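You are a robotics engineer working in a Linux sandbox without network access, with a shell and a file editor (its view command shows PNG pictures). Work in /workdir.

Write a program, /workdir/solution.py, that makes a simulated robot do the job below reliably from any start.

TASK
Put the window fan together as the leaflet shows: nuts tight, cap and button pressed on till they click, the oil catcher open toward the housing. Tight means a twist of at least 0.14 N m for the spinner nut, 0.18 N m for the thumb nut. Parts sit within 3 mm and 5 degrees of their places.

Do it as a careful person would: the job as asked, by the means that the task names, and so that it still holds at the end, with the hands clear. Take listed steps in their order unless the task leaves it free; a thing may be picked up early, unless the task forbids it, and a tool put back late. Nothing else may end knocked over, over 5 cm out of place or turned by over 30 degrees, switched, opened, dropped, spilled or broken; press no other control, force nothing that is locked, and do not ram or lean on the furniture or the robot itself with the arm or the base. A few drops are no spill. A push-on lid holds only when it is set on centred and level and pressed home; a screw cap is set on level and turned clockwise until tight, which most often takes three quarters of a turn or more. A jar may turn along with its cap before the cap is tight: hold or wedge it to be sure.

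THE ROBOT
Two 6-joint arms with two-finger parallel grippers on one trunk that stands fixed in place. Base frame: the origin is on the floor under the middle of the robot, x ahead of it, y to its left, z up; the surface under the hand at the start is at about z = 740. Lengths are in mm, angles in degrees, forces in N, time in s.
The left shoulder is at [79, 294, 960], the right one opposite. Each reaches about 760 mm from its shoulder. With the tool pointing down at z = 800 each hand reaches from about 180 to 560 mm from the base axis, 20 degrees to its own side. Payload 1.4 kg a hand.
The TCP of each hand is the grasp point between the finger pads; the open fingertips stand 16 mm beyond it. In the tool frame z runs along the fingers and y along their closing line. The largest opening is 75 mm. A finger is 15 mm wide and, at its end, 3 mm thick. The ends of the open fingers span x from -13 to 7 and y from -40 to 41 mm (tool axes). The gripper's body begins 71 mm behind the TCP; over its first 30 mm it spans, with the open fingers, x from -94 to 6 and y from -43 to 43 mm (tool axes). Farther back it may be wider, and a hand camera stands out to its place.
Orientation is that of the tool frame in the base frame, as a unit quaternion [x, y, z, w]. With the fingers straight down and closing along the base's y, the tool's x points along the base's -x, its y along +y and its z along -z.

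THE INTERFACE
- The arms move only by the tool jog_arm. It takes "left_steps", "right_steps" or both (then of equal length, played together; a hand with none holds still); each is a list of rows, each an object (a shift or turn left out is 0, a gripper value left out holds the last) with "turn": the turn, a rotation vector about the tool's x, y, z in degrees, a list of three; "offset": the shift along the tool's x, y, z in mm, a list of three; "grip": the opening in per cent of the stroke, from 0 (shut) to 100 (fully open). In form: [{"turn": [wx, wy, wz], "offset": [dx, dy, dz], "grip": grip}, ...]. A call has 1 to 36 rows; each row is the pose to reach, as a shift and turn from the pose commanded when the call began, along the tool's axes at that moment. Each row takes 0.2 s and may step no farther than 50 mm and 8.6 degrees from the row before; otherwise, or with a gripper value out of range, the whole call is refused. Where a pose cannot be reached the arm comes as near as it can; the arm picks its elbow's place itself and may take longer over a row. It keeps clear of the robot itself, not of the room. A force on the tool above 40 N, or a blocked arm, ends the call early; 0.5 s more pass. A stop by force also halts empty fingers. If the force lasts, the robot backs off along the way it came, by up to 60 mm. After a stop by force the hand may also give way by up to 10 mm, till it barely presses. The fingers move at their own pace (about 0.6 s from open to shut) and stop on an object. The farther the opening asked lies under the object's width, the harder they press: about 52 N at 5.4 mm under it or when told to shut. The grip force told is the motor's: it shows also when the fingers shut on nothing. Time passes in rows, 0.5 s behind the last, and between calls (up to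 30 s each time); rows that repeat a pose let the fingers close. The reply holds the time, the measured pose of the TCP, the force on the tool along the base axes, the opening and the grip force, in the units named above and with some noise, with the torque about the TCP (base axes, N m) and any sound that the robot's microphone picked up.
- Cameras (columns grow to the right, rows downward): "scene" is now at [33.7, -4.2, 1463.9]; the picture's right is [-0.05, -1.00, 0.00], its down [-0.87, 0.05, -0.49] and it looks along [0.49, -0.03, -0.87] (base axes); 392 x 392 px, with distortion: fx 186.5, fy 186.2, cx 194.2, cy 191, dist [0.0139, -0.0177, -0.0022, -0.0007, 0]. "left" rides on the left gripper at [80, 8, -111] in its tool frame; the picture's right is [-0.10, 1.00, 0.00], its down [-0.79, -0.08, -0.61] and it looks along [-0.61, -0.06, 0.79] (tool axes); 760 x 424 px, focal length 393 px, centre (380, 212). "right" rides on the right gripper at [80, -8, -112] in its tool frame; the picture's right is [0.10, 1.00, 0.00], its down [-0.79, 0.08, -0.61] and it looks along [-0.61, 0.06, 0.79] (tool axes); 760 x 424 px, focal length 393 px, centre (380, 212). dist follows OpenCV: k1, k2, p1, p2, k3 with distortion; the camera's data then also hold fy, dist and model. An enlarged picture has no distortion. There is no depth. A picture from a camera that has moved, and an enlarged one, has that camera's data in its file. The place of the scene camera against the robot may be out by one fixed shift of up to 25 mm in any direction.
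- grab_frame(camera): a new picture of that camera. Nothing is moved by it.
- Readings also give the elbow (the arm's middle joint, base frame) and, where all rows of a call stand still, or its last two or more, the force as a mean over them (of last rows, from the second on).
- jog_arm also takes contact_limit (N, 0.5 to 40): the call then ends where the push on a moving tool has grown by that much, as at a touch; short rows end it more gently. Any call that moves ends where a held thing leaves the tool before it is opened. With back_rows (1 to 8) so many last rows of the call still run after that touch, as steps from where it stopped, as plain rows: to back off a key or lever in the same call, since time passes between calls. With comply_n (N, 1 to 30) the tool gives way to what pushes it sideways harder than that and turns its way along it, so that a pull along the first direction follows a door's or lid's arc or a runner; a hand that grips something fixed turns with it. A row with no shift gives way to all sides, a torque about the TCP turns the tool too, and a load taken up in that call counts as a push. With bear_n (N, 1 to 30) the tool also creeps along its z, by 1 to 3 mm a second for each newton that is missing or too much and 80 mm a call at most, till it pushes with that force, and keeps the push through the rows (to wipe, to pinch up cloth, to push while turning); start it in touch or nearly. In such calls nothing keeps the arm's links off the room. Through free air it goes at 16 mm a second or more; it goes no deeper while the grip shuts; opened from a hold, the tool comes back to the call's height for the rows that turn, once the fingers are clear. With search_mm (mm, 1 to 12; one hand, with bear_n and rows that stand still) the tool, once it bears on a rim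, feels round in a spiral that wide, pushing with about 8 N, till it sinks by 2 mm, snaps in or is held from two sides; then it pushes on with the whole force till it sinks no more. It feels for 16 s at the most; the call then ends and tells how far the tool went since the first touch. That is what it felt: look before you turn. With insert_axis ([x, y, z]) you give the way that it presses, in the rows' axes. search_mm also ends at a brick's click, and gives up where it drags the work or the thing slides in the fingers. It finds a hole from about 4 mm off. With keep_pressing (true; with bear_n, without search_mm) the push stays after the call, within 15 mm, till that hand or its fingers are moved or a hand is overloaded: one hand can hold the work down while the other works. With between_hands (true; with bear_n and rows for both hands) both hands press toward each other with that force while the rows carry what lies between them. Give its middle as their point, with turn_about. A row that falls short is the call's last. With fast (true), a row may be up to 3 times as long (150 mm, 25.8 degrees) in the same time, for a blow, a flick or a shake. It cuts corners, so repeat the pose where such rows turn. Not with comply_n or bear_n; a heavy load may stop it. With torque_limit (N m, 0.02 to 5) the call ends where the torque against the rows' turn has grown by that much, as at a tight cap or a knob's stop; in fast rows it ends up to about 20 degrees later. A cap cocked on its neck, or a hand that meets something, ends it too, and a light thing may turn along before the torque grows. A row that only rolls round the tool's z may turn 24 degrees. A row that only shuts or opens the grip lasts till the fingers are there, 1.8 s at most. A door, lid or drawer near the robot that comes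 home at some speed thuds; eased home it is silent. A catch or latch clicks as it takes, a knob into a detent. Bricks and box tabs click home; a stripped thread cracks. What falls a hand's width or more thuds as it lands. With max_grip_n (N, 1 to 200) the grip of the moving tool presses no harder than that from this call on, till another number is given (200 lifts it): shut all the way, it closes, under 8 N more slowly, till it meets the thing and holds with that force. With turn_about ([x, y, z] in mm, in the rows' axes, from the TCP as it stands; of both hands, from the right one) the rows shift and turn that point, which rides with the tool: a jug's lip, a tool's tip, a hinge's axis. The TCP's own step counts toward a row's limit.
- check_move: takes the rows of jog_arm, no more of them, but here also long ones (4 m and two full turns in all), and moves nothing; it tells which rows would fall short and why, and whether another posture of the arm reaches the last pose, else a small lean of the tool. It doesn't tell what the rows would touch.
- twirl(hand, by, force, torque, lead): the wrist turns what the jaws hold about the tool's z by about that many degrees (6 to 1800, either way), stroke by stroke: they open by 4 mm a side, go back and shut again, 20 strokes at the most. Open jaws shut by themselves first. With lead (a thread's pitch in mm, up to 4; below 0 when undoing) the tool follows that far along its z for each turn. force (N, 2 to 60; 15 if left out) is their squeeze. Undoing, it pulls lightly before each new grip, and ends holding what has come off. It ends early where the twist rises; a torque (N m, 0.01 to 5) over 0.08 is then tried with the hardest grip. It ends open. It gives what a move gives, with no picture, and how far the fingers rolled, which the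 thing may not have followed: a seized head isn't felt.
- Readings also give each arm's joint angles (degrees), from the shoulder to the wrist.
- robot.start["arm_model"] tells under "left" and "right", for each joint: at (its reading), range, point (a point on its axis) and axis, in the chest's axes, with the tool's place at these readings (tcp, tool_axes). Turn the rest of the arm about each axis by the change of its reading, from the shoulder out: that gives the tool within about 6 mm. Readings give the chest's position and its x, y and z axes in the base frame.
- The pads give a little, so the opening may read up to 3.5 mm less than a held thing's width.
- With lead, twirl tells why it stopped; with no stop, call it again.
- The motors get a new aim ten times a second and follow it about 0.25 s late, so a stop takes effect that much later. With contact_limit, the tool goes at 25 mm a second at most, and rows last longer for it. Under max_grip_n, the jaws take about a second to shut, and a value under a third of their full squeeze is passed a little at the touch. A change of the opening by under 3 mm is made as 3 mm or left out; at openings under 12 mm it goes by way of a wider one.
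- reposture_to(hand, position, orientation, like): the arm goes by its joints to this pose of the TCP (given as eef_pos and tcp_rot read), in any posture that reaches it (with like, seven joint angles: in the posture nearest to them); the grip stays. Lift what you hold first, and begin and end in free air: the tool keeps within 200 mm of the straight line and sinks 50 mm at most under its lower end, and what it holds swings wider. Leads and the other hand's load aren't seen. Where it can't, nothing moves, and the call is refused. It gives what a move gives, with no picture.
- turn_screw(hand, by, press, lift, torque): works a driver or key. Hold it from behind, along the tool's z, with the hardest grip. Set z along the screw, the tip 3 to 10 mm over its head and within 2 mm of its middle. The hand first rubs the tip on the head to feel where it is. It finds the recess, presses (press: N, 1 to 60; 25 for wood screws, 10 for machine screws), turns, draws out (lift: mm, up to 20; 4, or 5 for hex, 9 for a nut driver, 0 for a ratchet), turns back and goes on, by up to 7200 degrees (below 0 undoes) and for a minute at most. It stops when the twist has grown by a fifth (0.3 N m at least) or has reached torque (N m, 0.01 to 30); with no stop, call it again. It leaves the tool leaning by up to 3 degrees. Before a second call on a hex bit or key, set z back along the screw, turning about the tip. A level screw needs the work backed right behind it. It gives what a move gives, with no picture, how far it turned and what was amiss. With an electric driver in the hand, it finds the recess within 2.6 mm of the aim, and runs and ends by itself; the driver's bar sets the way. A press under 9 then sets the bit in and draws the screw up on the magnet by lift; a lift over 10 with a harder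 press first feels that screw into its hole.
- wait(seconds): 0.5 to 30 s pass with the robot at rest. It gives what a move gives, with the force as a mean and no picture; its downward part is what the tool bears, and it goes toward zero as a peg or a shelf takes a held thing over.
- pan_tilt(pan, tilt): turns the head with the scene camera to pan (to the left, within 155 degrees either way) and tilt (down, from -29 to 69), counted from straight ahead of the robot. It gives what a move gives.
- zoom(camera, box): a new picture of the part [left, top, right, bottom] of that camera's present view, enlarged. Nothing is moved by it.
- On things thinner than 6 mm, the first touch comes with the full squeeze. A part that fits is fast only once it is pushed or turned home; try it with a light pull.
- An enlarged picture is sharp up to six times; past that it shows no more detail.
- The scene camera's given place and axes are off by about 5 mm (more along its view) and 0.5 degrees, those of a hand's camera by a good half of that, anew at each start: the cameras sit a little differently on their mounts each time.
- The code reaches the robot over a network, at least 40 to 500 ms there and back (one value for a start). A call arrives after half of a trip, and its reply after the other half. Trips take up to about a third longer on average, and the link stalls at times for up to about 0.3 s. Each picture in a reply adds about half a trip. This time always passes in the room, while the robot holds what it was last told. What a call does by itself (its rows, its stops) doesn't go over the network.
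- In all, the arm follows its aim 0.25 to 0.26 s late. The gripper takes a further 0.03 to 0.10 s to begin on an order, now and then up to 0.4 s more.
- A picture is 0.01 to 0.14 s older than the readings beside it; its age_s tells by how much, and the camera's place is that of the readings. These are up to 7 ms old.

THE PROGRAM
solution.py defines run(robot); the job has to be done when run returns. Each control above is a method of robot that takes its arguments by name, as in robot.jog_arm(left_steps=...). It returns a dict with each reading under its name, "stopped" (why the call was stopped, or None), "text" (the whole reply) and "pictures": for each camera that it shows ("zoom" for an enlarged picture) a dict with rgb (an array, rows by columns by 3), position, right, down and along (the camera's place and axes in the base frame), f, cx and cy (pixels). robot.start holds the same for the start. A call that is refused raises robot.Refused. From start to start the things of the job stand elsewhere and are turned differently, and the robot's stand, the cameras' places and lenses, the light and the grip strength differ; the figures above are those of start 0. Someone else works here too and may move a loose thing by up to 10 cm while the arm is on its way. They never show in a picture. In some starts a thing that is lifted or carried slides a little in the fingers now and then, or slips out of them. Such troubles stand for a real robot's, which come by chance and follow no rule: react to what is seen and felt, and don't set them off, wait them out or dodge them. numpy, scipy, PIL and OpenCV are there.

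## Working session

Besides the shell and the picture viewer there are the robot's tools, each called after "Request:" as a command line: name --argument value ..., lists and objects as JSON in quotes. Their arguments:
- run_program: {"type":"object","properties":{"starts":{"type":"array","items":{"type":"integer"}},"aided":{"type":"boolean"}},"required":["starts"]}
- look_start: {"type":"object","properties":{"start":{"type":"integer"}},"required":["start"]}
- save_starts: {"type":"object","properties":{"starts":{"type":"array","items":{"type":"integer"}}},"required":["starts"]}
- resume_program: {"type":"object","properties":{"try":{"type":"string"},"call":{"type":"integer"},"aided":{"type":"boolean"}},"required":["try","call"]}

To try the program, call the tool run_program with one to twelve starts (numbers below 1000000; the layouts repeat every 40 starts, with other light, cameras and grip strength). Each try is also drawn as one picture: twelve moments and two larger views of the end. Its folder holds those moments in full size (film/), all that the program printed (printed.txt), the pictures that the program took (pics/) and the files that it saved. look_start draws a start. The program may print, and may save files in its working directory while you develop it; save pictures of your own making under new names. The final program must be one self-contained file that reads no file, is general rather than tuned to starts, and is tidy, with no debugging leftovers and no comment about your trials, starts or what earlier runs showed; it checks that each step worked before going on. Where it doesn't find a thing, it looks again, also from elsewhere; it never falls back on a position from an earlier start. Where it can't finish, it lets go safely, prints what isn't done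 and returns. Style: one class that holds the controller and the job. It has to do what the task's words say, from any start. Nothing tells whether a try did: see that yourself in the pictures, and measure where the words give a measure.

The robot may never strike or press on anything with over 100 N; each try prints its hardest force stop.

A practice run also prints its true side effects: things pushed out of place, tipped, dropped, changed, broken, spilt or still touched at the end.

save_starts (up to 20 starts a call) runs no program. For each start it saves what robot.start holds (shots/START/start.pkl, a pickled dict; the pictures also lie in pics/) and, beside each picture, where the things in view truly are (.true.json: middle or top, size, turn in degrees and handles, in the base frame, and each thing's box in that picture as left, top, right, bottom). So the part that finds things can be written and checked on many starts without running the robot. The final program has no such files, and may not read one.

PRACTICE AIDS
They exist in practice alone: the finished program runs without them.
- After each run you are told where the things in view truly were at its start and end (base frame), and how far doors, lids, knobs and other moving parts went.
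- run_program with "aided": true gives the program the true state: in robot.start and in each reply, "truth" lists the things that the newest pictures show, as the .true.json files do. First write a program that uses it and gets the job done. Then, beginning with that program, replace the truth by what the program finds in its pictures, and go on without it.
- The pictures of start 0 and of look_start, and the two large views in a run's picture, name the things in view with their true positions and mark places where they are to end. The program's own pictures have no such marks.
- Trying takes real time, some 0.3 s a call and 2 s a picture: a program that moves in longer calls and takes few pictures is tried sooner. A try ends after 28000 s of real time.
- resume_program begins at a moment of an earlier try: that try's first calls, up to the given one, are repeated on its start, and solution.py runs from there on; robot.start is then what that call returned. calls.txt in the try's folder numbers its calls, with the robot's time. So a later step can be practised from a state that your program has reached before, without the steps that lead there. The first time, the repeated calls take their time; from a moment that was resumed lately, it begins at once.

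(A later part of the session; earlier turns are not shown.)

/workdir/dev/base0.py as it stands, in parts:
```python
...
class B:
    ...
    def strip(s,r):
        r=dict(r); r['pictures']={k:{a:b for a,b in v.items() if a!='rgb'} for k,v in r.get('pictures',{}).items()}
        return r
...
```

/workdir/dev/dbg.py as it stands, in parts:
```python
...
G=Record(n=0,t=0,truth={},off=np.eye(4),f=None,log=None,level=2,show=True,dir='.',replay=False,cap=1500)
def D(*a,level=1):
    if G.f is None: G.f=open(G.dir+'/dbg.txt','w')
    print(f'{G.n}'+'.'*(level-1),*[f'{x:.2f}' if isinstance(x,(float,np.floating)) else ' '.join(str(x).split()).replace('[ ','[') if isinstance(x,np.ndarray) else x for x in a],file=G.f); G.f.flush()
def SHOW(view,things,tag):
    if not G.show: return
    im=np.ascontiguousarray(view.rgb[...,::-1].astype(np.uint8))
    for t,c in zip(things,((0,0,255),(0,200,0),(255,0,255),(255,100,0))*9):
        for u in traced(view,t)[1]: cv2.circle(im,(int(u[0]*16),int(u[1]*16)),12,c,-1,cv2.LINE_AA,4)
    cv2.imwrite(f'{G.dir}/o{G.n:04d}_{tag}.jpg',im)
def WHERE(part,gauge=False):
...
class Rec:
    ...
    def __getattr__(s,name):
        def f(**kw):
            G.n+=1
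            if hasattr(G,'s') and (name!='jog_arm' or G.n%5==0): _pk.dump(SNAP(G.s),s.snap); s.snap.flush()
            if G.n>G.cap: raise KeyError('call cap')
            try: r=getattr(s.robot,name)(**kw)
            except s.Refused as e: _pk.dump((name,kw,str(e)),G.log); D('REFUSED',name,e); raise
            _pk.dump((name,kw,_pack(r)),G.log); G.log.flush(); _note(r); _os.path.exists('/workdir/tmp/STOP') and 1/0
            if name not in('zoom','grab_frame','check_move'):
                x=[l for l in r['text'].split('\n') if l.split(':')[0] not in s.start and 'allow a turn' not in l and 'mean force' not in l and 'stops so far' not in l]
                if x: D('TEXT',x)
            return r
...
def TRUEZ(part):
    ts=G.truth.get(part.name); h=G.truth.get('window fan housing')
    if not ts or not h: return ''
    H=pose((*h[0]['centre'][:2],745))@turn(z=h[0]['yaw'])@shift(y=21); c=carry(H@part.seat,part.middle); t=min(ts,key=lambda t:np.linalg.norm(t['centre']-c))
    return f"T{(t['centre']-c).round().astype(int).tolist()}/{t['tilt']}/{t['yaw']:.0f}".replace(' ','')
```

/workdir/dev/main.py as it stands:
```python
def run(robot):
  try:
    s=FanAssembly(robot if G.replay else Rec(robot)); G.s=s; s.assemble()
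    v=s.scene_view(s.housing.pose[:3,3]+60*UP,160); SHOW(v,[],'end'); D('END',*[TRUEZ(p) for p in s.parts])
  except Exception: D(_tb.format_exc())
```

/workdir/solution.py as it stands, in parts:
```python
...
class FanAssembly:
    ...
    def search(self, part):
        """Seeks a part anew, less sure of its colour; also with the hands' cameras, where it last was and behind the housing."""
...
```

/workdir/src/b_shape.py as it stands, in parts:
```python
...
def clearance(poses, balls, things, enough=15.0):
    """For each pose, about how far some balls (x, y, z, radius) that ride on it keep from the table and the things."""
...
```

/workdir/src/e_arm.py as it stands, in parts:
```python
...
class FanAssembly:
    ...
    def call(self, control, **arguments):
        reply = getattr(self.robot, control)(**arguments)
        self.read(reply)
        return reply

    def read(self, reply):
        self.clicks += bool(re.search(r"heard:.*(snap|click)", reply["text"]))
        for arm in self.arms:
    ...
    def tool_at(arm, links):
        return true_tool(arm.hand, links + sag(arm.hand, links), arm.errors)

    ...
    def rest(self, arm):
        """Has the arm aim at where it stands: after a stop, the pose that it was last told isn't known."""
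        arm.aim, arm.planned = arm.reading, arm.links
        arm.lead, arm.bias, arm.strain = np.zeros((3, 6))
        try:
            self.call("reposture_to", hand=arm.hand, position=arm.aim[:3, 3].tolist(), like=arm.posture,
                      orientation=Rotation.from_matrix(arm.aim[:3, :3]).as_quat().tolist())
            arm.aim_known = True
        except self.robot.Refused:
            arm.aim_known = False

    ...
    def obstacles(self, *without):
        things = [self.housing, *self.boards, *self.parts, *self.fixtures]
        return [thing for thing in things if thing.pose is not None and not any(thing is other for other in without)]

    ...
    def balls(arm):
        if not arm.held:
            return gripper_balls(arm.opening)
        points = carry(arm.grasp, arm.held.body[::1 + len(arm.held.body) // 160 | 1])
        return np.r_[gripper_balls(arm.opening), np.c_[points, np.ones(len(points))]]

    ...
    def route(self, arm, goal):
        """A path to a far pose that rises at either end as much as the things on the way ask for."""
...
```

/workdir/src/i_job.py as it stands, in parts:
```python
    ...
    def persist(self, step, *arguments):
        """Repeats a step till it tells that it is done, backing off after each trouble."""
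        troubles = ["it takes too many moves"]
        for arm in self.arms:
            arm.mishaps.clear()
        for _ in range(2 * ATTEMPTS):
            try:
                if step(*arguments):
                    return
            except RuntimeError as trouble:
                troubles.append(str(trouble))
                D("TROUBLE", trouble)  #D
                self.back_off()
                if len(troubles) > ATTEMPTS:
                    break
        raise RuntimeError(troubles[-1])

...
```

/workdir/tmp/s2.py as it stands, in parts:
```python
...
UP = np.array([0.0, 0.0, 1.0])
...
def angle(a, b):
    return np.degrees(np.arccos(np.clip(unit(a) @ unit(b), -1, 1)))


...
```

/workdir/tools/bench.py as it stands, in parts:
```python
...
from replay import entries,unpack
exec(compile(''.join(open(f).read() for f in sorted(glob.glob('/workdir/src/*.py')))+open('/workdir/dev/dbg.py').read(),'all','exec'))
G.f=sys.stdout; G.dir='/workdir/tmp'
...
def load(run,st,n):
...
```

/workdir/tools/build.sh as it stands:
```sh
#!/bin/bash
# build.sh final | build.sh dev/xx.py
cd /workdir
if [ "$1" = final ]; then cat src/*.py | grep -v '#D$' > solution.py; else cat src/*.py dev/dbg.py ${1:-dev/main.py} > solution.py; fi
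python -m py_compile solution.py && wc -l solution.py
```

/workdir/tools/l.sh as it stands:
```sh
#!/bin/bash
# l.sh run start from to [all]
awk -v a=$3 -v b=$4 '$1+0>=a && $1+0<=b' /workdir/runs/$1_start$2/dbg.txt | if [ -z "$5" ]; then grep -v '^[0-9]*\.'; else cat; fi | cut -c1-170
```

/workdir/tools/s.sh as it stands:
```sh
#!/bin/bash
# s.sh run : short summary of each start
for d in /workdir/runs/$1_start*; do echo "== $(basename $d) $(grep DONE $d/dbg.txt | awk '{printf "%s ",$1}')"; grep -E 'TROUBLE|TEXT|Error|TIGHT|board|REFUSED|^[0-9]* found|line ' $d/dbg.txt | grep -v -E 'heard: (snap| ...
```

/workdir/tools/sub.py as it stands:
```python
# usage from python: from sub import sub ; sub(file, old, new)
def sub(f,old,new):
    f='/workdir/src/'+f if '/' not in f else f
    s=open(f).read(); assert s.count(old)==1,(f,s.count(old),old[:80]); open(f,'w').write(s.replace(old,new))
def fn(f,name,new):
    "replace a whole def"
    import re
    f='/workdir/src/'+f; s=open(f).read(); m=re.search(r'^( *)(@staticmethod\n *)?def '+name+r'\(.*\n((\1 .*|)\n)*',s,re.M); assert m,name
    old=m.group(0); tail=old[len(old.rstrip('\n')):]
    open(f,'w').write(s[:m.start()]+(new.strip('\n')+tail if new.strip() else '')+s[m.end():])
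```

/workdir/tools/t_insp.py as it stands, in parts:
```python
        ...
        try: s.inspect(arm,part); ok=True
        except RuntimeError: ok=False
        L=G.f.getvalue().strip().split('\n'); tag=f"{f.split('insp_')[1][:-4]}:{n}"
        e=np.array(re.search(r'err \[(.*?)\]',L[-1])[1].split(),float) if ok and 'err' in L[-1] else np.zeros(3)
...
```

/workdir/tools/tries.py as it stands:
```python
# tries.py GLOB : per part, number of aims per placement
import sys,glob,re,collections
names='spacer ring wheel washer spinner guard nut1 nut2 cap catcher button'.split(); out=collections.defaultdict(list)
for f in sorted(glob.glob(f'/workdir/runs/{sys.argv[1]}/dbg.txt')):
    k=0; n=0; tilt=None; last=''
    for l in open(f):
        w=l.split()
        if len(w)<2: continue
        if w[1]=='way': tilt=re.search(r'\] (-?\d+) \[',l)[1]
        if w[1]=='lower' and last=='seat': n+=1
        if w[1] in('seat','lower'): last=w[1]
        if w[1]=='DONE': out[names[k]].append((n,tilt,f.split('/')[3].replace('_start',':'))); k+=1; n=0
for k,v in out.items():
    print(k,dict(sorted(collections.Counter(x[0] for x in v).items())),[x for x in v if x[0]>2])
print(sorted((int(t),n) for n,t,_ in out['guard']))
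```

Request:
run_program --starts '[94,95,97,98,99,100,101,102,103,105,107,108]'

```text
start 94: the program ran to its end; ended at 1770 s after 949 calls; force stops 0; side effects: none; picture: runs/024_start94/film.png
truly, at the start (base frame, mm): window fan housing middle [551.0, 5.0, 799.0], turned -91.0 degrees; brass spacer middle [358.0, 149.0, 746.0], turned 81.0 degrees; grease ring middle [703.0, 364.0, 775.0], turned 82.0 degrees; fan wheel middle [484.0, 301.0, 765.0], turned 178.0 degrees; red washer middle [673.0, 183.0, 760.0], turned -89.0 degrees; fan guard middle [625.0, -263.0, 780.0], turned -89.0 degrees; oil catcher middle [354.0, 276.0, 765.0], turned 95.0 degrees; spinner nut middle [438.0, -232.0, 763.0], turned 94.0 degrees; thumb nut middle [495.0, -266.0, 758.0], turned 29.0 degrees; thumb nut middle [360.0, -155.0, 748.0], turned 155.0 degrees; guard cap middle [465.0, -424.0, 756.0], turned -108.0 degrees; speed button middle [422.0, -336.0, 760.0], turned -98.0 degrees; fan wheel board middle [561.0, 286.0, 751.0], turned -89.0 degrees; fan guard board middle [570.0, -284.0, 745.0], turned -89.0 degrees; red lacquer tray middle [434.0, -735.0, 749.0], turned -90.0 degrees
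truly, at the end (base frame, mm): window fan housing middle [448.0, 4.0, 799.0], turned -92.0 degrees; grease ring middle [471.0, 3.0, 796.0], turned 10.0 degrees; fan wheel middle [471.0, 4.0, 793.0], turned -12.0 degrees; fan guard middle [469.0, 2.0, 837.0], turned -92.0 degrees; oil catcher middle [352.0, 46.0, 775.0], turned -92.0 degrees; spinner nut middle [469.0, 3.0, 826.0], turned 179.0 degrees; thumb nut middle [383.0, -77.0, 854.0], turned -4.0 degrees; thumb nut middle [555.0, 83.0, 854.0], turned -149.0 degrees; guard cap middle [469.0, 2.0, 867.0], turned 81.0 degrees; speed button middle [339.0, -27.0, 786.0], turned 51.0 degrees
The fan is put together.

start 95: the program ran to its end; ended at 1746 s after 955 calls; force stops 0; side effects: none; picture: runs/024_start95/film.png
truly, at the start (base frame, mm): window fan housing middle [594.0, -95.0, 799.0], turned -90.0 degrees; brass spacer middle [353.0, 147.0, 746.0], turned -49.0 degrees; grease ring middle [716.0, 237.0, 776.0], turned -175.0 degrees; fan wheel middle [477.0, 110.0, 765.0], turned 82.0 degrees; red washer middle [724.0, 85.0, 760.0], turned -90.0 degrees; fan guard middle [717.0, -465.0, 779.0], turned -87.0 degrees; oil catcher middle [549.0, 275.0, 775.0], turned -90.0 degrees; spinner nut middle [429.0, -474.0, 753.0], turned -130.0 degrees; thumb nut middle [408.0, -330.0, 748.0], turned -145.0 degrees; thumb nut middle [416.0, -262.0, 748.0], turned 71.0 degrees; guard cap middle [503.0, -488.0, 756.0], turned -146.0 degrees; fan guard board middle [614.0, -380.0, 745.0], turned -90.0 degrees
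truly, at the end (base frame, mm): window fan housing middle [455.0, -92.0, 799.0], turned -92.0 degrees; grease ring middle [476.0, -93.0, 796.0], turned 124.0 degrees; fan wheel middle [476.0, -91.0, 793.0], turned 61.0 degrees; fan guard middle [477.0, -93.0, 837.0], turned -92.0 degrees; oil catcher middle [359.0, -49.0, 775.0], turned -93.0 degrees; spinner nut middle [476.0, -93.0, 826.0], turned -8.0 degrees; thumb nut middle [562.0, -13.0, 854.0], turned -104.0 degrees; thumb nut middle [390.0, -173.0, 854.0], turned 101.0 degrees; guard cap middle [477.0, -93.0, 867.0], turned -89.0 degrees; speed button middle [346.0, -123.0, 786.0], turned -63.0 degrees
The fan is put together.

start 97: the program ran to its end; ended at 1658 s after 865 calls; force stops 0; side effects: none; picture: runs/024_start97/film.png
truly, at the start (base frame, mm): window fan housing middle [566.0, -36.0, 799.0], turned -98.0 degrees; brass spacer middle [244.0, 132.0, 746.0], turned -115.0 degrees; grease ring middle [680.0, 373.0, 773.0], turned 96.0 degrees; fan wheel middle [448.0, 208.0, 765.0], turned 3.0 degrees; red washer middle [674.0, 138.0, 760.0], turned -90.0 degrees; fan guard middle [620.0, -307.0, 780.0], turned -90.0 degrees; oil catcher middle [447.0, 401.0, 771.0], turned 47.0 degrees; spinner nut middle [363.0, -208.0, 753.0], turned -117.0 degrees; thumb nut middle [408.0, -453.0, 758.0], turned -44.0 degrees; thumb nut middle [382.0, -396.0, 748.0], turned 131.0 degrees; guard cap middle [443.0, -255.0, 756.0], turned 81.0 degrees; speed button middle [375.0, -331.0, 752.0], turned 92.0 degrees; fan wheel board middle [564.0, 243.0, 751.0], turned -90.0 degrees; fan guard board middle [565.0, -327.0, 745.0], turned -90.0 degrees
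truly, at the end (base frame, mm): window fan housing middle [461.0, -38.0, 799.0], turned -98.0 degrees; grease ring middle [481.0, -43.0, 796.0], turned 20.0 degrees; fan wheel middle [483.0, -41.0, 793.0], turned -55.0 degrees; fan guard middle [483.0, -42.0, 837.0], turned 82.0 degrees; oil catcher middle [370.0, 14.0, 775.0], turned -99.0 degrees; spinner nut middle [482.0, -41.0, 826.0], turned -92.0 degrees; thumb nut middle [576.0, 29.0, 854.0], turned -35.0 degrees; thumb nut middle [388.0, -112.0, 854.0], turned 159.0 degrees; guard cap middle [483.0, -42.0, 867.0], turned 73.0 degrees; speed button middle [350.0, -58.0, 786.0], turned 96.0 degrees
The fan is put together.

start 98: the program ran to its end; ended at 2052 s after 879 calls; force stops 0; side effects: none; picture: runs/024_start98/film.png
truly, at the start (base frame, mm): window fan housing middle [565.0, -67.0, 799.0], turned -89.0 degrees; brass spacer middle [306.0, 116.0, 746.0], turned 62.0 degrees; grease ring middle [686.0, 263.0, 776.0], turned -84.0 degrees; fan wheel middle [459.0, 144.0, 765.0], turned -88.0 degrees; red washer middle [657.0, 105.0, 760.0], turned -88.0 degrees; fan guard middle [646.0, -450.0, 780.0], turned 132.0 degrees; oil catcher middle [398.0, 323.0, 775.0], turned -2.0 degrees; spinner nut middle [480.0, -244.0, 763.0], turned 99.0 degrees; thumb nut middle [455.0, -347.0, 758.0], turned 167.0 degrees; thumb nut middle [408.0, -391.0, 758.0], turned 48.0 degrees; guard cap middle [471.0, -465.0, 756.0], turned 118.0 degrees; speed button middle [353.0, -272.0, 750.0], turned -60.0 degrees; fan wheel board middle [543.0, 206.0, 751.0], turned -88.0 degrees; fan guard board middle [564.0, -364.0, 745.0], turned -88.0 degrees
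truly, at the end (base frame, mm): window fan housing middle [471.0, -78.0, 799.0], turned -87.0 degrees; grease ring middle [491.0, -77.0, 796.0], turned -122.0 degrees; fan wheel middle [492.0, -78.0, 793.0], turned -116.0 degrees; fan guard middle [493.0, -77.0, 837.0], turned 93.0 degrees; oil catcher middle [372.0, -43.0, 775.0], turned -88.0 degrees; spinner nut middle [492.0, -77.0, 826.0], turned -100.0 degrees; thumb nut middle [413.0, -164.0, 854.0], turned 153.0 degrees; thumb nut middle [571.0, 10.0, 854.0], turned 165.0 degrees; guard cap middle [493.0, -77.0, 867.0], turned 22.0 degrees; speed button middle [365.0, -118.0, 786.0], turned 113.0 degrees
The fan is put together.

start 99: the program ran to its end; ended at 2285 s after 1018 calls; force stops 0; side effects: none; picture: runs/024_start99/film.png
truly, at the start (base frame, mm): window fan housing middle [664.0, 48.0, 799.0], turned -94.0 degrees; brass spacer middle [387.0, 388.0, 746.0], turned -145.0 degrees; grease ring middle [715.0, 361.0, 776.0], turned -89.0 degrees; fan wheel middle [565.0, 260.0, 765.0], turned -89.0 degrees; red washer middle [762.0, 217.0, 760.0], turned -89.0 degrees; fan guard middle [699.0, -201.0, 780.0], turned 97.0 degrees; oil catcher middle [513.0, 388.0, 775.0], turned 107.0 degrees; spinner nut middle [474.0, -316.0, 753.0], turned -103.0 degrees; thumb nut middle [526.0, -311.0, 758.0], turned -147.0 degrees; thumb nut middle [547.0, -378.0, 758.0], turned -87.0 degrees; guard cap middle [439.0, -133.0, 746.0], turned -119.0 degrees; speed button middle [449.0, -210.0, 750.0], turned 170.0 degrees; fan wheel board middle [651.0, 320.0, 751.0], turned -89.0 degrees; red lacquer tray middle [534.0, -685.0, 749.0], turned -90.0 degrees
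truly, at the end (base frame, mm): window fan housing middle [448.0, 36.0, 799.0], turned -102.0 degrees; grease ring middle [469.0, 31.0, 796.0], turned 179.0 degrees; fan wheel middle [468.0, 30.0, 793.0], turned -111.0 degrees; fan guard middle [469.0, 31.0, 837.0], turned 78.0 degrees; oil catcher middle [360.0, 95.0, 775.0], turned -102.0 degrees; spinner nut middle [468.0, 31.0, 826.0], turned -15.0 degrees; thumb nut middle [369.0, -32.0, 854.0], turned -86.0 degrees; thumb nut middle [567.0, 95.0, 854.0], turned -3.0 degrees; guard cap middle [469.0, 31.0, 867.0], turned -71.0 degrees; speed button middle [335.0, 25.0, 786.0], turned -59.0 degrees
The fan is put together.

start 100: the program ran to its end; ended at 1751 s after 938 calls; force stops 0; side effects: none; picture: runs/024_start100/film.png
truly, at the start (base frame, mm): window fan housing middle [558.0, -2.0, 799.0], turned -93.0 degrees; brass spacer middle [325.0, 291.0, 746.0], turned -20.0 degrees; grease ring middle [670.0, 369.0, 776.0], turned 16.0 degrees; fan wheel middle [477.0, 231.0, 765.0], turned -90.0 degrees; red washer middle [674.0, 185.0, 760.0], turned -90.0 degrees; fan guard middle [619.0, -260.0, 780.0], turned -90.0 degrees; oil catcher middle [359.0, 417.0, 753.0], turned -142.0 degrees; spinner nut middle [383.0, -357.0, 758.0], turned 117.0 degrees; thumb nut middle [388.0, -161.0, 750.0], turned 81.0 degrees; thumb nut middle [459.0, -374.0, 758.0], turned 59.0 degrees; guard cap middle [437.0, -230.0, 756.0], turned -8.0 degrees; speed button middle [485.0, -205.0, 760.0], turned -109.0 degrees; fan wheel board middle [564.0, 290.0, 751.0], turned -90.0 degrees; fan guard board middle [564.0, -280.0, 745.0], turned -90.0 degrees; red lacquer tray middle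 [434.0, -735.0, 749.0], turned -90.0 degrees
truly, at the end (base frame, mm): window fan housing middle [454.0, 6.0, 799.0], turned -91.0 degrees; grease ring middle [474.0, 4.0, 796.0], turned -20.0 degrees; fan wheel middle [474.0, 3.0, 793.0], turned -131.0 degrees; fan guard middle [475.0, 5.0, 837.0], turned -91.0 degrees; oil catcher middle [356.0, 47.0, 775.0], turned -179.0 degrees; spinner nut middle [475.0, 5.0, 826.0], turned -162.0 degrees; thumb nut middle [390.0, -76.0, 854.0], turned 112.0 degrees; thumb nut middle [560.0, 86.0, 854.0], turned 27.0 degrees; guard cap middle [475.0, 5.0, 867.0], turned 60.0 degrees; speed button middle [345.0, -27.0, 786.0], turned -71.0 degrees
The fan is put together.

start 101: the program ran to its end; ended at 1722 s after 875 calls; force stops 0; side effects: none; picture: runs/024_start101/film.png
truly, at the start (base frame, mm): window fan housing middle [548.0, -138.0, 799.0], turned -90.0 degrees; brass spacer middle [442.0, 3.0, 751.0], turned -179.0 degrees; grease ring middle [642.0, 198.0, 776.0], turned -90.0 degrees; fan wheel middle [355.0, 135.0, 760.0], turned -173.0 degrees; red washer middle [686.0, 52.0, 760.0], turned -90.0 degrees; fan guard middle [560.0, -512.0, 780.0], turned 15.0 degrees; oil catcher middle [368.0, 264.0, 765.0], turned -35.0 degrees; spinner nut middle [491.0, -317.0, 763.0], turned 128.0 degrees; thumb nut middle [407.0, -545.0, 758.0], turned -104.0 degrees; thumb nut middle [354.0, -439.0, 748.0], turned 122.0 degrees; guard cap middle [310.0, -344.0, 746.0], turned -77.0 degrees; speed button middle [359.0, -489.0, 750.0], turned -8.0 degrees; fan guard board middle [572.0, -412.0, 745.0], turned -90.0 degrees
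truly, at the end (base frame, mm): window fan housing middle [457.0, -127.0, 799.0], turned -91.0 degrees; grease ring middle [479.0, -127.0, 796.0], turned -135.0 degrees; fan wheel middle [480.0, -126.0, 793.0], turned -22.0 degrees; fan guard middle [479.0, -127.0, 837.0], turned 88.0 degrees; oil catcher middle [361.0, -85.0, 775.0], turned -92.0 degrees; spinner nut middle [478.0, -127.0, 826.0], turned -23.0 degrees; thumb nut middle [393.0, -208.0, 854.0], turned 70.0 degrees; thumb nut middle [563.0, -47.0, 854.0], turned 112.0 degrees; guard cap middle [479.0, -127.0, 867.0], turned 92.0 degrees; speed button middle [349.0, -159.0, 786.0], turned 141.0 degrees
The fan is put together.

start 102: the program ran to its end; ended at 1581 s after 805 calls; force stops 0; side effects: none; picture: runs/024_start102/film.png
truly, at the start (base frame, mm): window fan housing middle [537.0, -111.0, 799.0], turned 92.0 degrees; brass spacer middle [498.0, 336.0, 751.0], turned 13.0 degrees; grease ring middle [703.0, 280.0, 774.0], turned -169.0 degrees; fan wheel middle [437.0, 122.0, 765.0], turned -64.0 degrees; red washer middle [672.0, 84.0, 760.0], turned -90.0 degrees; fan guard middle [691.0, -430.0, 780.0], turned 82.0 degrees; oil catcher middle [376.0, 293.0, 771.0], turned 42.0 degrees; spinner nut middle [401.0, -300.0, 763.0], turned 77.0 degrees; thumb nut middle [507.0, -314.0, 758.0], turned 98.0 degrees; thumb nut middle [368.0, -242.0, 748.0], turned -101.0 degrees; guard cap middle [339.0, -415.0, 746.0], turned 59.0 degrees; speed button middle [387.0, -496.0, 750.0], turned -147.0 degrees; fan wheel board middle [561.0, 189.0, 751.0], turned -90.0 degrees; fan guard board middle [565.0, -381.0, 745.0], turned -90.0 degrees
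truly, at the end (base frame, mm): window fan housing middle [379.0, -92.0, 799.0], turned 96.0 degrees; grease ring middle [359.0, -95.0, 796.0], turned 114.0 degrees; fan wheel middle [360.0, -96.0, 793.0], turned -78.0 degrees; red washer middle [358.0, -95.0, 810.0], turned -168.0 degrees; fan guard middle [358.0, -95.0, 837.0], turned 96.0 degrees; oil catcher middle [481.0, -122.0, 775.0], turned 97.0 degrees; spinner nut middle [358.0, -94.0, 826.0], turned 122.0 degrees; thumb nut middle [433.0, -4.0, 854.0], turned 151.0 degrees; thumb nut middle [284.0, -185.0, 854.0], turned 11.0 degrees; guard cap middle [358.0, -95.0, 867.0], turned -115.0 degrees; speed button middle [483.0, -47.0, 786.0], turned -121.0 degrees
The fan is put together.

start 103: the program ran to its end; ended at 2172 s after 1081 calls; force stops 0; side effects: none; picture: runs/024_start103/film.png
truly, at the start (base frame, mm): window fan housing middle [560.0, 55.0, 799.0], turned -86.0 degrees; brass spacer middle [412.0, 488.0, 751.0], turned -174.0 degrees; grease ring middle [697.0, 376.0, 776.0], turned 83.0 degrees; fan wheel middle [494.0, 294.0, 765.0], turned -104.0 degrees; red washer middle [674.0, 235.0, 760.0], turned -90.0 degrees; fan guard middle [619.0, -210.0, 780.0], turned -90.0 degrees; oil catcher middle [356.0, 298.0, 765.0], turned -127.0 degrees; spinner nut middle [410.0, -102.0, 763.0], turned 155.0 degrees; thumb nut middle [487.0, -224.0, 758.0], turned 166.0 degrees; thumb nut middle [452.0, -293.0, 758.0], turned -104.0 degrees; guard cap middle [388.0, -259.0, 753.0], turned -51.0 degrees; speed button middle [380.0, -331.0, 750.0], turned -69.0 degrees; red lacquer tray middle [434.0, -685.0, 749.0], turned -90.0 degrees; fan wheel board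 middle [564.0, 340.0, 751.0], turned -90.0 degrees; fan guard board middle [564.0, -230.0, 745.0], turned -90.0 degrees
truly, at the end (base frame, mm): window fan housing middle [464.0, 53.0, 799.0], turned -85.0 degrees; grease ring middle [486.0, 53.0, 796.0], turned 67.0 degrees; fan wheel middle [485.0, 56.0, 793.0], turned 30.0 degrees; fan guard middle [485.0, 54.0, 837.0], turned -85.0 degrees; oil catcher middle [364.0, 84.0, 775.0], turned -86.0 degrees; spinner nut middle [485.0, 54.0, 826.0], turned -161.0 degrees; thumb nut middle [561.0, 144.0, 854.0], turned 126.0 degrees; thumb nut middle [410.0, -35.0, 854.0], turned -54.0 degrees; guard cap middle [485.0, 54.0, 867.0], turned 105.0 degrees; speed button middle [360.0, 8.0, 786.0], turned 75.0 degrees
The fan is put together.

start 105: the program ran to its end; ended at 2094 s after 1127 calls; force stops 0; side effects: none; picture: runs/024_start105/film.png
truly, at the start (base frame, mm): window fan housing middle [614.0, -128.0, 799.0], turned -93.0 degrees; brass spacer middle [554.0, 131.0, 756.0], turned -33.0 degrees; grease ring middle [757.0, 202.0, 776.0], turned 82.0 degrees; fan wheel middle [384.0, 79.0, 760.0], turned 174.0 degrees; red washer middle [709.0, 54.0, 760.0], turned -89.0 degrees; fan guard middle [720.0, -490.0, 779.0], turned 174.0 degrees; oil catcher middle [516.0, 207.0, 775.0], turned 44.0 degrees; spinner nut middle [427.0, -558.0, 753.0], turned 14.0 degrees; thumb nut middle [402.0, -388.0, 748.0], turned -114.0 degrees; thumb nut middle [529.0, -414.0, 758.0], turned -97.0 degrees; guard cap middle [568.0, -507.0, 756.0], turned -40.0 degrees; speed button middle [498.0, -347.0, 760.0], turned 50.0 degrees
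truly, at the end (base frame, mm): window fan housing middle [458.0, -124.0, 799.0], turned -90.0 degrees; grease ring middle [478.0, -124.0, 796.0], turned 22.0 degrees; fan wheel middle [477.0, -123.0, 793.0], turned 107.0 degrees; red washer middle [479.0, -124.0, 810.0], turned -137.0 degrees; fan guard middle [480.0, -125.0, 837.0], turned -90.0 degrees; oil catcher middle [360.0, -84.0, 775.0], turned -89.0 degrees; spinner nut middle [479.0, -124.0, 826.0], turned 74.0 degrees; thumb nut middle [562.0, -41.0, 854.0], turned -60.0 degrees; thumb nut middle [397.0, -208.0, 854.0], turned -136.0 degrees; guard cap middle [480.0, -125.0, 867.0], turned -27.0 degrees; speed button middle [351.0, -160.0, 786.0], turned -116.0 degrees
The fan is put together.

start 107: the program ran to its end; ended at 1690 s after 920 calls; force stops 0; side effects: none; picture: runs/024_start107/film.png
truly, at the start (base frame, mm): window fan housing middle [598.0, -136.0, 799.0], turned -89.0 degrees; brass spacer middle [484.0, 177.0, 756.0], turned -15.0 degrees; grease ring middle [759.0, 224.0, 774.0], turned -115.0 degrees; fan wheel middle [527.0, 81.0, 765.0], turned -90.0 degrees; red washer middle [724.0, 35.0, 760.0], turned -90.0 degrees; fan guard middle [704.0, -483.0, 780.0], turned 85.0 degrees; oil catcher middle [427.0, 204.0, 765.0], turned 73.0 degrees; spinner nut middle [531.0, -293.0, 763.0], turned 49.0 degrees; thumb nut middle [463.0, -348.0, 758.0], turned -35.0 degrees; thumb nut middle [396.0, -285.0, 748.0], turned 128.0 degrees; guard cap middle [532.0, -502.0, 756.0], turned -145.0 degrees; speed button middle [428.0, -461.0, 750.0], turned -46.0 degrees; fan wheel board middle [614.0, 140.0, 751.0], turned -90.0 degrees
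truly, at the end (base frame, mm): window fan housing middle [467.0, -141.0, 799.0], turned -90.0 degrees; grease ring middle [488.0, -141.0, 796.0], turned -174.0 degrees; fan wheel middle [490.0, -142.0, 793.0], turned -99.0 degrees; red washer middle [488.0, -141.0, 810.0], turned -130.0 degrees; fan guard middle [489.0, -141.0, 837.0], turned 90.0 degrees; oil catcher middle [370.0, -101.0, 775.0], turned -89.0 degrees; spinner nut middle [488.0, -141.0, 826.0], turned 172.0 degrees; thumb nut middle [571.0, -58.0, 854.0], turned -41.0 degrees; thumb nut middle [406.0, -225.0, 854.0], turned -106.0 degrees; guard cap middle [489.0, -141.0, 867.0], turned -94.0 degrees; speed button middle [360.0, -177.0, 786.0], turned 115.0 degrees
The fan is put together.

start 108: the program ran to its end; ended at 1513 s after 811 calls; force stops 0; side effects: none; picture: runs/024_start108/film.png
truly, at the start (base frame, mm): window fan housing middle [617.0, -88.0, 799.0], turned 97.0 degrees; brass spacer middle [337.0, 240.0, 746.0], turned -166.0 degrees; grease ring middle [751.0, 303.0, 773.0], turned 64.0 degrees; fan wheel middle [528.0, 132.0, 765.0], turned -90.0 degrees; red washer middle [724.0, 85.0, 760.0], turned -90.0 degrees; fan guard middle [668.0, -359.0, 780.0], turned -90.0 degrees; oil catcher middle [515.0, 286.0, 775.0], turned -122.0 degrees; spinner nut middle [538.0, -276.0, 763.0], turned 73.0 degrees; thumb nut middle [457.0, -505.0, 758.0], turned -106.0 degrees; thumb nut middle [397.0, -277.0, 748.0], turned -175.0 degrees; guard cap middle [346.0, -352.0, 746.0], turned 153.0 degrees; speed button middle [411.0, -336.0, 750.0], turned 13.0 degrees; fan wheel board middle [615.0, 191.0, 751.0], turned -90.0 degrees; fan guard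 board middle [613.0, -379.0, 745.0], turned -90.0 degrees
truly, at the end (base frame, mm): window fan housing middle [383.0, -99.0, 799.0], turned 86.0 degrees; grease ring middle [363.0, -97.0, 796.0], turned -13.0 degrees; fan wheel middle [361.0, -96.0, 793.0], turned 85.0 degrees; red washer middle [362.0, -98.0, 810.0], turned -169.0 degrees; fan guard middle [362.0, -97.0, 837.0], turned -94.0 degrees; oil catcher middle [479.0, -146.0, 775.0], turned 86.0 degrees; spinner nut middle [362.0, -98.0, 826.0], turned 169.0 degrees; thumb nut middle [450.0, -20.0, 854.0], turned -103.0 degrees; thumb nut middle [274.0, -175.0, 854.0], turned -54.0 degrees; guard cap middle [362.0, -97.0, 867.0], turned 129.0 degrees; speed button middle [493.0, -71.0, 786.0], turned 6.0 degrees
The fan is put together.
```

```bash
cd /workdir && tools/s.sh 024 130 12 | grep -v -E 'END|held thing left'; python3 tools/tries.py '024*' | head -11
```

```text
== 024_start100 179 211 253 283 435 489 699 829 859 905 934 
== 024_start101 226 253 290 325 454 490 636 772 802 843 872 
159 TROUBLE no hand can take it as it lies
== 024_start102 177 207 238 285 402 429 550 686 718 775 802 
412 TIGHT travel -11.50 [15.66 0.4 ]
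== 024_start103 194 225 258 286 437 496 770 934 1015 1046 1077 
205 TIGHT travel -3.88 [15.31 16.2 ]
== 024_start105 196 246 276 350 489 646 862 1006 1035 1087 1113 
18 found grease ring 0.15 [768.1 210. 766.8] tilt 0 dir -176 yaw -0.0
210 TROUBLE the hand doesn't get to its place
506 board [-9.4 20.86 -4.08]
533 board [-21.51 -22.46 -10.31]
555 board [-28.06 2.05 -15.04]
578 board [-39.12 -15.23 -14.05]
602 board [-44.48 0.77 -18.04]
1126 board [-34.56 0.24 -16.74]
== 024_start107 180 207 236 327 458 491 664 799 831 885 917 
469 TIGHT travel -5.19 [20.94 0.4 ]
== 024_start108 141 173 206 262 380 408 524 668 694 764 808 
225 board [-16.77 32.74 -8.78]
== 024_start94 172 199 231 266 436 496 666 802 859 908 945 
== 024_start95 207 237 272 300 443 549 695 842 869 901 952 
457 board [-10.79 17.26 -5.5 ]
483 board [-25.36 -19.66 -3.77]
505 board [-35.97 9.73 -11.03]
== 024_start97 175 211 240 273 419 452 601 741 765 814 862 
== 024_start98 178 207 236 268 405 443 620 737 811 844 876 
750 TROUBLE the arm was stopped on its way
== 024_start99 187 214 239 300 450 524 716 874 903 956 986 
255 board [-22.8 40.86 -10.7 ]
468 board [-18.72 -42.51 10.35]
1003 board [-19.42 28.53 -10.99]
1017 board [-15.55 -30.62 10.65]
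spacer {1: 11, 2: 1} []
ring {1: 12} []
wheel {1: 12} []
washer {1: 9, 2: 1, 3: 2} [(3, '50', '024:105'), (3, '55', '024:107')]
spinner {1: 10, 2: 2} []
guard {1: 8, 2: 4} []
nut1 {1: 11, 4: 1} [(4, '20', '024:103')]
nut2 {1: 11, 2: 1} []
cap {1: 9, 2: 2, 4: 1} [(4, '-30', '024:103')]
catcher {1: 12} []
button {1: 11, 2: 1} []
```

```bash
cd /workdir && tools/l.sh 024 101 135 200 | cut -c1-140; echo; tools/l.sh 024 105 196 212 all | cut -c1-140; echo;  tools/l.sh 024 98 737 790 | cut -c1-150; echo; tools/l.sh 024 102 402 429 | cut -c1-140
```

```text
139 watch 0.89 [ 457.4 -123.8 804.5] tilt 0 dir 178 yaw -91.1
139 plan brass spacer 22.24 direct inf pick 3.11 place 1.24 False
139   way right [0. 0. 8.] -95 [45. 72. 42. 67. 6. -42.] [63. 44. 96. 41. 4. -23.]
144 inspect brass spacer 0.74 [441. 6.8 749.8] tilt 90 dir -89 yaw 91.8
151  gripped 20.30 [-1.7 -2.3 -0.3 0.3 -0.4 -0. ]
153 held brass spacer 1.00 [8.44 0.34 0.44 0.48 -28.8 2.13] 20.30
159 plan brass spacer inf direct inf pick inf place 1.24 True
159 TROUBLE no hand can take it as it lies
173 watch 0.89 [ 457.4 -123.8 804.5] tilt 0 dir 178 yaw -91.1
173 look left 3.58 [-34. 31. 99. 58. 28. 55.]
176 inspect brass spacer 1.00 [259.2 0.6 751.1] tilt 90 dir 91 yaw 91.2
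176 plan brass spacer 14.99 direct inf pick 1.58 place 1.24 False
176   way left [0. 0. 10.] -35 [-41. 32. 147. -40. 38. 31.] [-37. 46. 104. 39. 25. -78.]
179 inspect brass spacer 1.00 [259.2 0. 750.6] tilt 90 dir 90 yaw 90.5
182  gripped 20.60 [-0.4 -0.2 0.5 0.2 0. 0.4]
184 held brass spacer 1.00 [-0.25 -0.22 1.05 0.36 -0.63 0.02] 20.60
191 plan brass spacer 3.73 direct 3.73 pick 1.50 place 1.24 True
191   way right [0. 0. 8.] -15 [56. 45. 95. 42. 0. 21.] [36. 46. 90. 40. 17. -89.]
198 inspect brass spacer 0.99 [255.6 -0.2 745.6] tilt 0 dir 21 yaw -140.1
198 plan brass spacer 3.68 direct 3.68 pick 1.65 place 1.24 True
198   way right [0. 0. 10.] -10 [48. 40. 106. 35. -7. 72.] [34. 49. 84. 46. 12. -81.]
200 inspect brass spacer 1.00 [255.9 0.9 745.4] tilt 0 dir -23 yaw -140.1

196  seat using 0.79 452 [0.2 0.1 -0.7 0. ] part 0.98 [0.4 -0.9 -5.2 -0.1 -0.2 -0. ]
196  gap [0.3 -0.2 0.3] 0.26 
196 DONE brass spacer  t 391.40
196 plan grease ring 9.39 direct 9.39 pick 4.99 place 1.39 True
196   way left [0. 78.1 51. ] 45 [-5. 71. 40. 23. -16. -14.] [-39. 46. 85. 0. 2. 5.]
200.   options 0/-73:109,0.94 1/-73:109,0.94 0/-73:109,0.93
200.   free 108.81 108.61 [0.1 0. -0. -0. -0. 0. ]
200 inspect grease ring 0.94 [762.6 208.8 775.6] tilt 0 dir -73 yaw 0.0
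201.   settle [3.4 0.3 -0.2] [-0.11 -1.16 2.11 -0.6 -0.18 0.06]
202.   settle [1.8 1.1 -3.6] [-0.11 -1.66 2.67 -1.27 0.02 0.06]
203.   settle [-4. 2. -13.8] [-0.11 -1.32 0.3 -0.54 0.11 0.06]
204.   settle [-1.7 2.6 -6.1] [-0.11 -0.48 -0.16 0.04 0.39 0.06]
205.   settle [-0.1 2.1 0.2] [-0.11 0.41 -0.92 0.73 0.24 -0.15]
206.   settle [3.2 0.4 10.3] [-0.1 1.57 -1.59 1.54 -0.12 0.02]
207.   settle [3.1 0.4 6.5] [-0.1 0.76 -0.65 1.04 -0.12 0.07]
208.   settle [2.5 1.1 2.3] [-0.1 -0.18 0.58 0.16 0.07 0.07]
209.   settle [2.2 1.1 7.4] [-0.1 0.09 1.25 -0.86 0.09 0.08]
210.   settle [-3.1 1.7 -7.2] [-0.1 -0.54 -0.06 -0.4 0.09 0.08]
210 TROUBLE the hand doesn't get to its place
212 plan grease ring 10.12 direct 10.12 pick 5.12 place 1.39 True
212   way left [0. -78.1 51. ] 45 [-10. 73. 36. 26. 22. 27.] [-43. 44. 85. 17. 38. 51.]

737  seat using 0.90 202 [-1.2 -0.9 0.2 -0.2] guard 0.88 312 [-0.4 -1. -0.8 -0.2] part 0.88 [-1. -0.8 -0.5 -0.3 -0.2 0. ]
737  gap [0.1 -0. -0.8] 0.47 
737 DONE thumb nut  t 1736.80
737 plan guard cap 5.06 direct 5.06 pick 1.33 place 3.64 True
737   way right [0. 0. 10.] 0 [-28. 49. 85. 43. 1. 72.] [23. 47. 62. 68. 1. 101.]
740 inspect guard cap 0.99 [ 455.5 -471.5 756.8] tilt 1 dir 36 yaw -0.0
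744  gripped 32.60 [0.3 0.4 0.1 -0.1 -0.1 -0.3]
746 held guard cap 0.92 [-0.05 0.19 1.57 0.42 -0.78 -0.29] 32.60
747 watch 0.97 [457.4 -82.7 804.5] tilt 0 dir -179 yaw -87.8
748 TEXT ['stopped in row 13 (right hand): the held thing left the tool; the commanded pose is now the measured one']
750 TROUBLE the arm was stopped on its way
763 watch 0.96 [457.5 -82.7 804.5] tilt 0 dir 179 yaw -87.8
763 plan guard cap 13.00 direct 13.00 pick 1.38 place 3.67 True
763   way right [0. 0. 10.] -40 [9. 40. 118. -33. 16. 12.] [11. 49. 74. 56. -39. 87.]
766 inspect guard cap 1.00 [ 565.1 -265.2 766.6] tilt 88 dir 170 yaw 163.2
769  gripped 32.50 [0.5 0.6 -0.2 -0.2 0.1 -0. ]
771 held guard cap 1.00 [-0.21 -0.06 1.17 -1.9 0.54 -0.25] 32.50
772 watch 0.96 [457.4 -82.7 804.5] tilt 0 dir 178 yaw -87.8
776  seat using 0.89 128 [1.3 0.2 -0.8 0. ] guard 0.90 477 [2.1 0.2 -1.9 -0.1] part 0.97 [-0.1 0. -0. 1.1 2.5 0.1]
779  seat using 0.92 117 [1.7 0.3 0.8 -0. ] guard 0.87 406 [2.1 0.3 -0.8 -0. ] part 0.93 [0.1 0.1 -0. 1.1 -1.8 0.1]
785   lower 4.91 7.96 [-0.1 -0.9 8. -0.4 -0.1 -0. ] 
786   lower 1 5.06 [-0.3 0.1 5.1 -0.4 -0.1 -0. ] 
787   lower -1 4.80 [-0.3 0.2 4.8 -0.3 -0.1 -0.1] 
789   jiggle 6.08 [-0. -0.8 6.1 -0.5 -0.3 -0.1] 

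402  seat using 0.94 139 [-1. -0.2 -0. -0.1] part 0.88 [-0.9 -0.3 0.5 0.1 -0.2 0. ]
402  gap [0.2 -0.2 0.7] 0.16 
402 DONE spinner nut  t 815.70
402 plan fan guard 8.66 direct 8.66 pick 4.98 place 1.19 True
402   way right [0. 0. 50.] 40 [-12. 69. 44. 27. 3. 10.] [43. 7. 130. 14. 26. 45.]
406 inspect fan guard 0.84 [ 690.9 -435.6 779.5] tilt 1 dir 96 yaw 82.4
409  gripped 38.50 [1.3 -1.3 0.2 0.1 0.1 0.1]
411 held fan guard 0.80 [0.85 -0.02 -0.19 0.07 0.15 0.01] 38.50
412 watch 0.92 [378.6 -97.7 804.5] tilt 0 dir 177 yaw 96.0
412 TIGHT travel -11.50 [15.66 0.4 ]
415  seat using 0.00 0 [-0. 0. 0. 0.] part 0.78 [-0. 0. 0. 0.1 -0. 0. ]
416 watch 0.85 [378.5 -97.3 804.5] tilt 0 dir 179 yaw 96.0
417  above 0.89 270.71 [0.6 -0.8 -0. 0. -0. -0.1]
419  seat using 0.00 0 [0. 0. -0. 0.] part 0.77 [0. 0. 0. -0.1 -0. -0. ]
420 watch 0.89 [378.4 -97.3 804.5] tilt 0 dir 180 yaw 95.9
421  above 0.90 254.52 [0.8 -1.1 -0. 0. -0. -0.2]
423   lower 13.99 13.10 [0.2 -0.1 13.1 -0. 0. 0.1] 
424   lower 8.99 7.88 [0.5 -0.5 7.9 -0. 0. 0.1] 
425   lower -1.80 -0.81 [0.3 0.2 -0.8 -0.2 0.1 0.1] 
429  seat using 0.84 25 [-0.2 -0. -1.1 0.1] part 0.87 [-0.3 0.3 -0.3 -0. 0.2 0.2]
429  gap [0.3 -0.6 0.2] 0.09 
429 DONE fan guard  t 862.00
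429 plan thumb nut 3.52 direct 3.52 pick 1.08 place 2.36 True
429   way right [0. 0. 9.] 0 [3. 33. 118. 30. -2. 58.] [34. 7. 125. 49. -2. -47.]
```

```bash
cd /workdir/tools && cat > t_route.py <<'E'
import bench
from bench import *
G.show=False
for run,st,n,n2 in (('024',102,412,415),('024',107,469,473)):
    s=load(run,st,n); arm=[a for a in s.arms if a.held][0]
    s2=load(run,st,n2); a2=[a for a in s2.arms if a.held][0]; goal=s2.tool_at(a2,a2.planned)
    path=s.route(arm,goal); tools=np.array([s.tool_at(arm,l) for l in path]); balls=s.balls(arm)
    things=s.obstacles(arm.held)
    C=np.array([clearance(tools,balls,[t],30) for t in things])
    for T,l,c in list(zip(tools,path,C.T))[::2]: print((T@arm.grasp)[:3,3].round(),'tilt',round(angle((T@arm.grasp)[:3,2],UP)),'j3',round(l[2]),round(c.min(),1),getattr(things[c.argmin()],'name','fixture/board'))
    print()
E
python3 t_route.py
```

```text
415 TIGHT travel -11.50 [15.66 0.39]
[ 693. -436.  795.] tilt 1 j3 38 18.7 fixture/board
[ 688. -435.  819.] tilt 2 j3 41 20.2 fixture/board
[ 678. -433.  826.] tilt 2 j3 47 23.6 fixture/board
[ 667. -431.  832.] tilt 2 j3 53 21.0 fixture/board
[ 654. -428.  838.] tilt 2 j3 59 18.2 fixture/board
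[ 640. -425.  843.] tilt 1 j3 65 15.1 fixture/board
[ 625. -422.  847.] tilt 1 j3 70 16.6 fixture/board
[ 609. -418.  851.] tilt 1 j3 76 25.0 fixture/board
[ 592. -415.  853.] tilt 1 j3 82 30.0 housing
[ 574. -411.  854.] tilt 1 j3 88 30.0 housing
[ 561. -388.  855.] tilt 0 j3 93 30.0 housing
[ 552. -348.  855.] tilt 1 j3 96 30.0 housing
[ 539. -309.  854.] tilt 1 j3 99 30.0 housing
[ 524. -274.  854.] tilt 2 j3 102 30.0 housing
[ 507. -241.  853.] tilt 2 j3 105 30.0 housing
[ 487. -211.  852.] tilt 2 j3 108 30.0 housing
[ 465. -184.  851.] tilt 2 j3 111 30.0 housing
[ 443. -160.  850.] tilt 2 j3 114 26.6 grease ring
[ 419. -139.  848.] tilt 1 j3 117 24.9 grease ring
[ 394. -121.  846.] tilt 1 j3 120 23.7 housing
[ 370. -106.  844.] tilt 0 j3 123 8.6 spinner nut

473 TIGHT travel -5.19 [20.94 0.39]
[ 698. -480.  790.] tilt 1 j3 39 26.1 fixture/board
[ 697. -479.  820.] tilt 2 j3 42 25.6 fixture/board
[ 695. -479.  850.] tilt 4 j3 44 24.6 fixture/board
[ 686. -476.  873.] tilt 4 j3 47 22.0 fixture/board
[ 670. -472.  890.] tilt 4 j3 52 20.3 fixture/board
[ 653. -467.  906.] tilt 3 j3 56 28.7 fixture/board
[ 634. -462.  920.] tilt 2 j3 60 30.0 housing
[ 615. -456.  933.] tilt 2 j3 65 30.0 housing
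[ 594. -450.  945.] tilt 1 j3 69 30.0 housing
[ 572. -444.  955.] tilt 0 j3 74 30.0 housing
[ 575. -405.  942.] tilt 1 j3 78 30.0 housing
[ 574. -366.  928.] tilt 1 j3 82 30.0 housing
[ 569. -328.  915.] tilt 1 j3 86 30.0 housing
[ 561. -291.  902.] tilt 2 j3 90 30.0 housing
[ 550. -256.  889.] tilt 2 j3 94 30.0 housing
[ 535. -223.  877.] tilt 2 j3 99 30.0 housing
[ 519. -192.  865.] tilt 1 j3 103 30.0 housing
[ 500. -164.  854.] tilt 1 j3 107 27.7 spinner nut
[ 479. -138.  843.] tilt 0 j3 111 3.4 spinner nut
```

```bash
cd /workdir && cat dev/main.py && python3 - <<'E'
import sys; sys.path.insert(0,'/workdir/tools')
from sub import *
sub('i_job.py','''            except RuntimeError as trouble:
                troubles.append(str(trouble))
                D("TROUBLE", trouble)  #D
''','''            except Exception as trouble:
                troubles.append(str(trouble))
                D("TROUBLE", trouble if type(trouble) is RuntimeError else _tb.format_exc())  #D
''')
sub('e_arm.py','''        reply = getattr(self.robot, control)(**arguments)
        self.read(reply)
''','''        try:
            reply = getattr(self.robot, control)(**arguments)
        except self.robot.Refused as refusal:
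            raise RuntimeError(f"the robot refused a call ({refusal})") from refusal
        self.read(reply)
''')
sub('e_arm.py','''        except self.robot.Refused:
            arm.aim_known = False''','''        except RuntimeError:
            arm.aim_known = False''')
sub('/workdir/dev/dbg.py',"raise KeyError('call cap')","raise GeneratorExit('call cap')")
sub('/workdir/dev/dbg.py',"; _os.path.exists('/workdir/tmp/STOP') and 1/0","; G.cap*=not _os.path.exists('/workdir/tmp/STOP')")
E
sed -i 's/except Exception/except BaseException/' dev/main.py; tools/build.sh final; python3 -m pyflakes solution.py 2>&1 | head; python3 - <<'E'
import ast,re,collections
s=open('/workdir/solution.py').read(); t=ast.parse(s)
cnt=collections.Counter(re.findall(r'[A-Za-z_]\w*',s))
for n in ast.walk(t):
    if isinstance(n,(ast.FunctionDef,ast.ClassDef)) and cnt[n.name]<2: print('unused def',n.name)
    if isinstance(n,ast.FunctionDef):
        st={x.id for x in ast.walk(n) if isinstance(x,ast.Name) and isinstance(x.ctx,ast.Store)}|{a.arg for a in n.args.args}
        ld={x.id for x in ast.walk(n) if isinstance(x,ast.Name) and isinstance(x.ctx,ast.Load)}
        if st-ld-{'_'}: print(n.name,st-ld-{'_'})
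loads={x.id for x in ast.walk(t) if isinstance(x,ast.Name) and isinstance(x.ctx,ast.Load)}
attrs={x.attr for x in ast.walk(t) if isinstance(x,ast.Attribute) and isinstance(x.ctx,ast.Load)}
for n in t.body:
    if isinstance(n,ast.Assign):
        for x in ast.walk(n.targets[0]):
            if isinstance(x,ast.Name) and x.id not in loads: print('unused const',x.id)
    if isinstance(n,ast.FunctionDef) and n.name not in loads: print('unused fn',n.name)
    if isinstance(n,ast.ClassDef):
        for m in n.body:
            if isinstance(m,ast.FunctionDef) and m.name not in attrs: print('unused method',m.name)
for n in ast.walk(t):
    if isinstance(n,ast.Call) and getattr(n.func,'id','')=='Record':
        for k in n.keywords:
            if k.arg not in attrs: print('unused field',k.arg)
print('classes',[n.name for n in ast.walk(t) if isinstance(n,ast.ClassDef)])
L=s.split('\n'); print(collections.Counter(len(l)//10*10 for l in L if len(l)>=110))
print([l for l in L if re.search(r'\b(D|SHOW|WHERE|TRUEZ|G)\b[.(]|truth|open\(',l)])
print([l.strip()[:140] for l in L if '#' in l and '-----' not in l])
E
```

```text
def run(robot):
  try:
    s=FanAssembly(robot if G.replay else Rec(robot)); G.s=s; s.assemble()
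    v=s.scene_view(s.housing.pose[:3,3]+60*UP,160); SHOW(v,[],'end'); D('END',*[TRUEZ(p) for p in s.parts])
  except Exception: D(_tb.format_exc())
2002 solution.py
python3.13: No module named pyflakes
unused def swing
unused def __init__
unused fn swing
unused method __init__
unused field scale
classes ['FanAssembly']
Counter({110: 103, 120: 75, 130: 29, 140: 7, 150: 1})
[]
['JOINT_GIVE = np.array([0.05, 0.05, 0.04, 0.33, 0.3, 0.3])  # degrees per N m, not seen by the readings', 'SERVO_GIVE = np.degrees(1 / np.array([80.0, 80.0, 80.0, 10.0, 10.0, 10.0]))  # degrees per N m, reading against command', "# An arm's errors: the zero of each joint, the pose of its base, the pose of its camera.", 'WASHER_REST = np.array([110.0, -105.0, 18.0])  # the top of a boss on a board', "# A finger's edge as its camera sees it; y counts from the face of the pad.", 'if found.match > (0.82 if found.pose[2, 3] > TABLE + 90 and not part.band else 0.65):  # the guard is full of edges', '# A loose part may fall the last bit onto its seat, and beside a thin one the fingers may brush the ground.']
```

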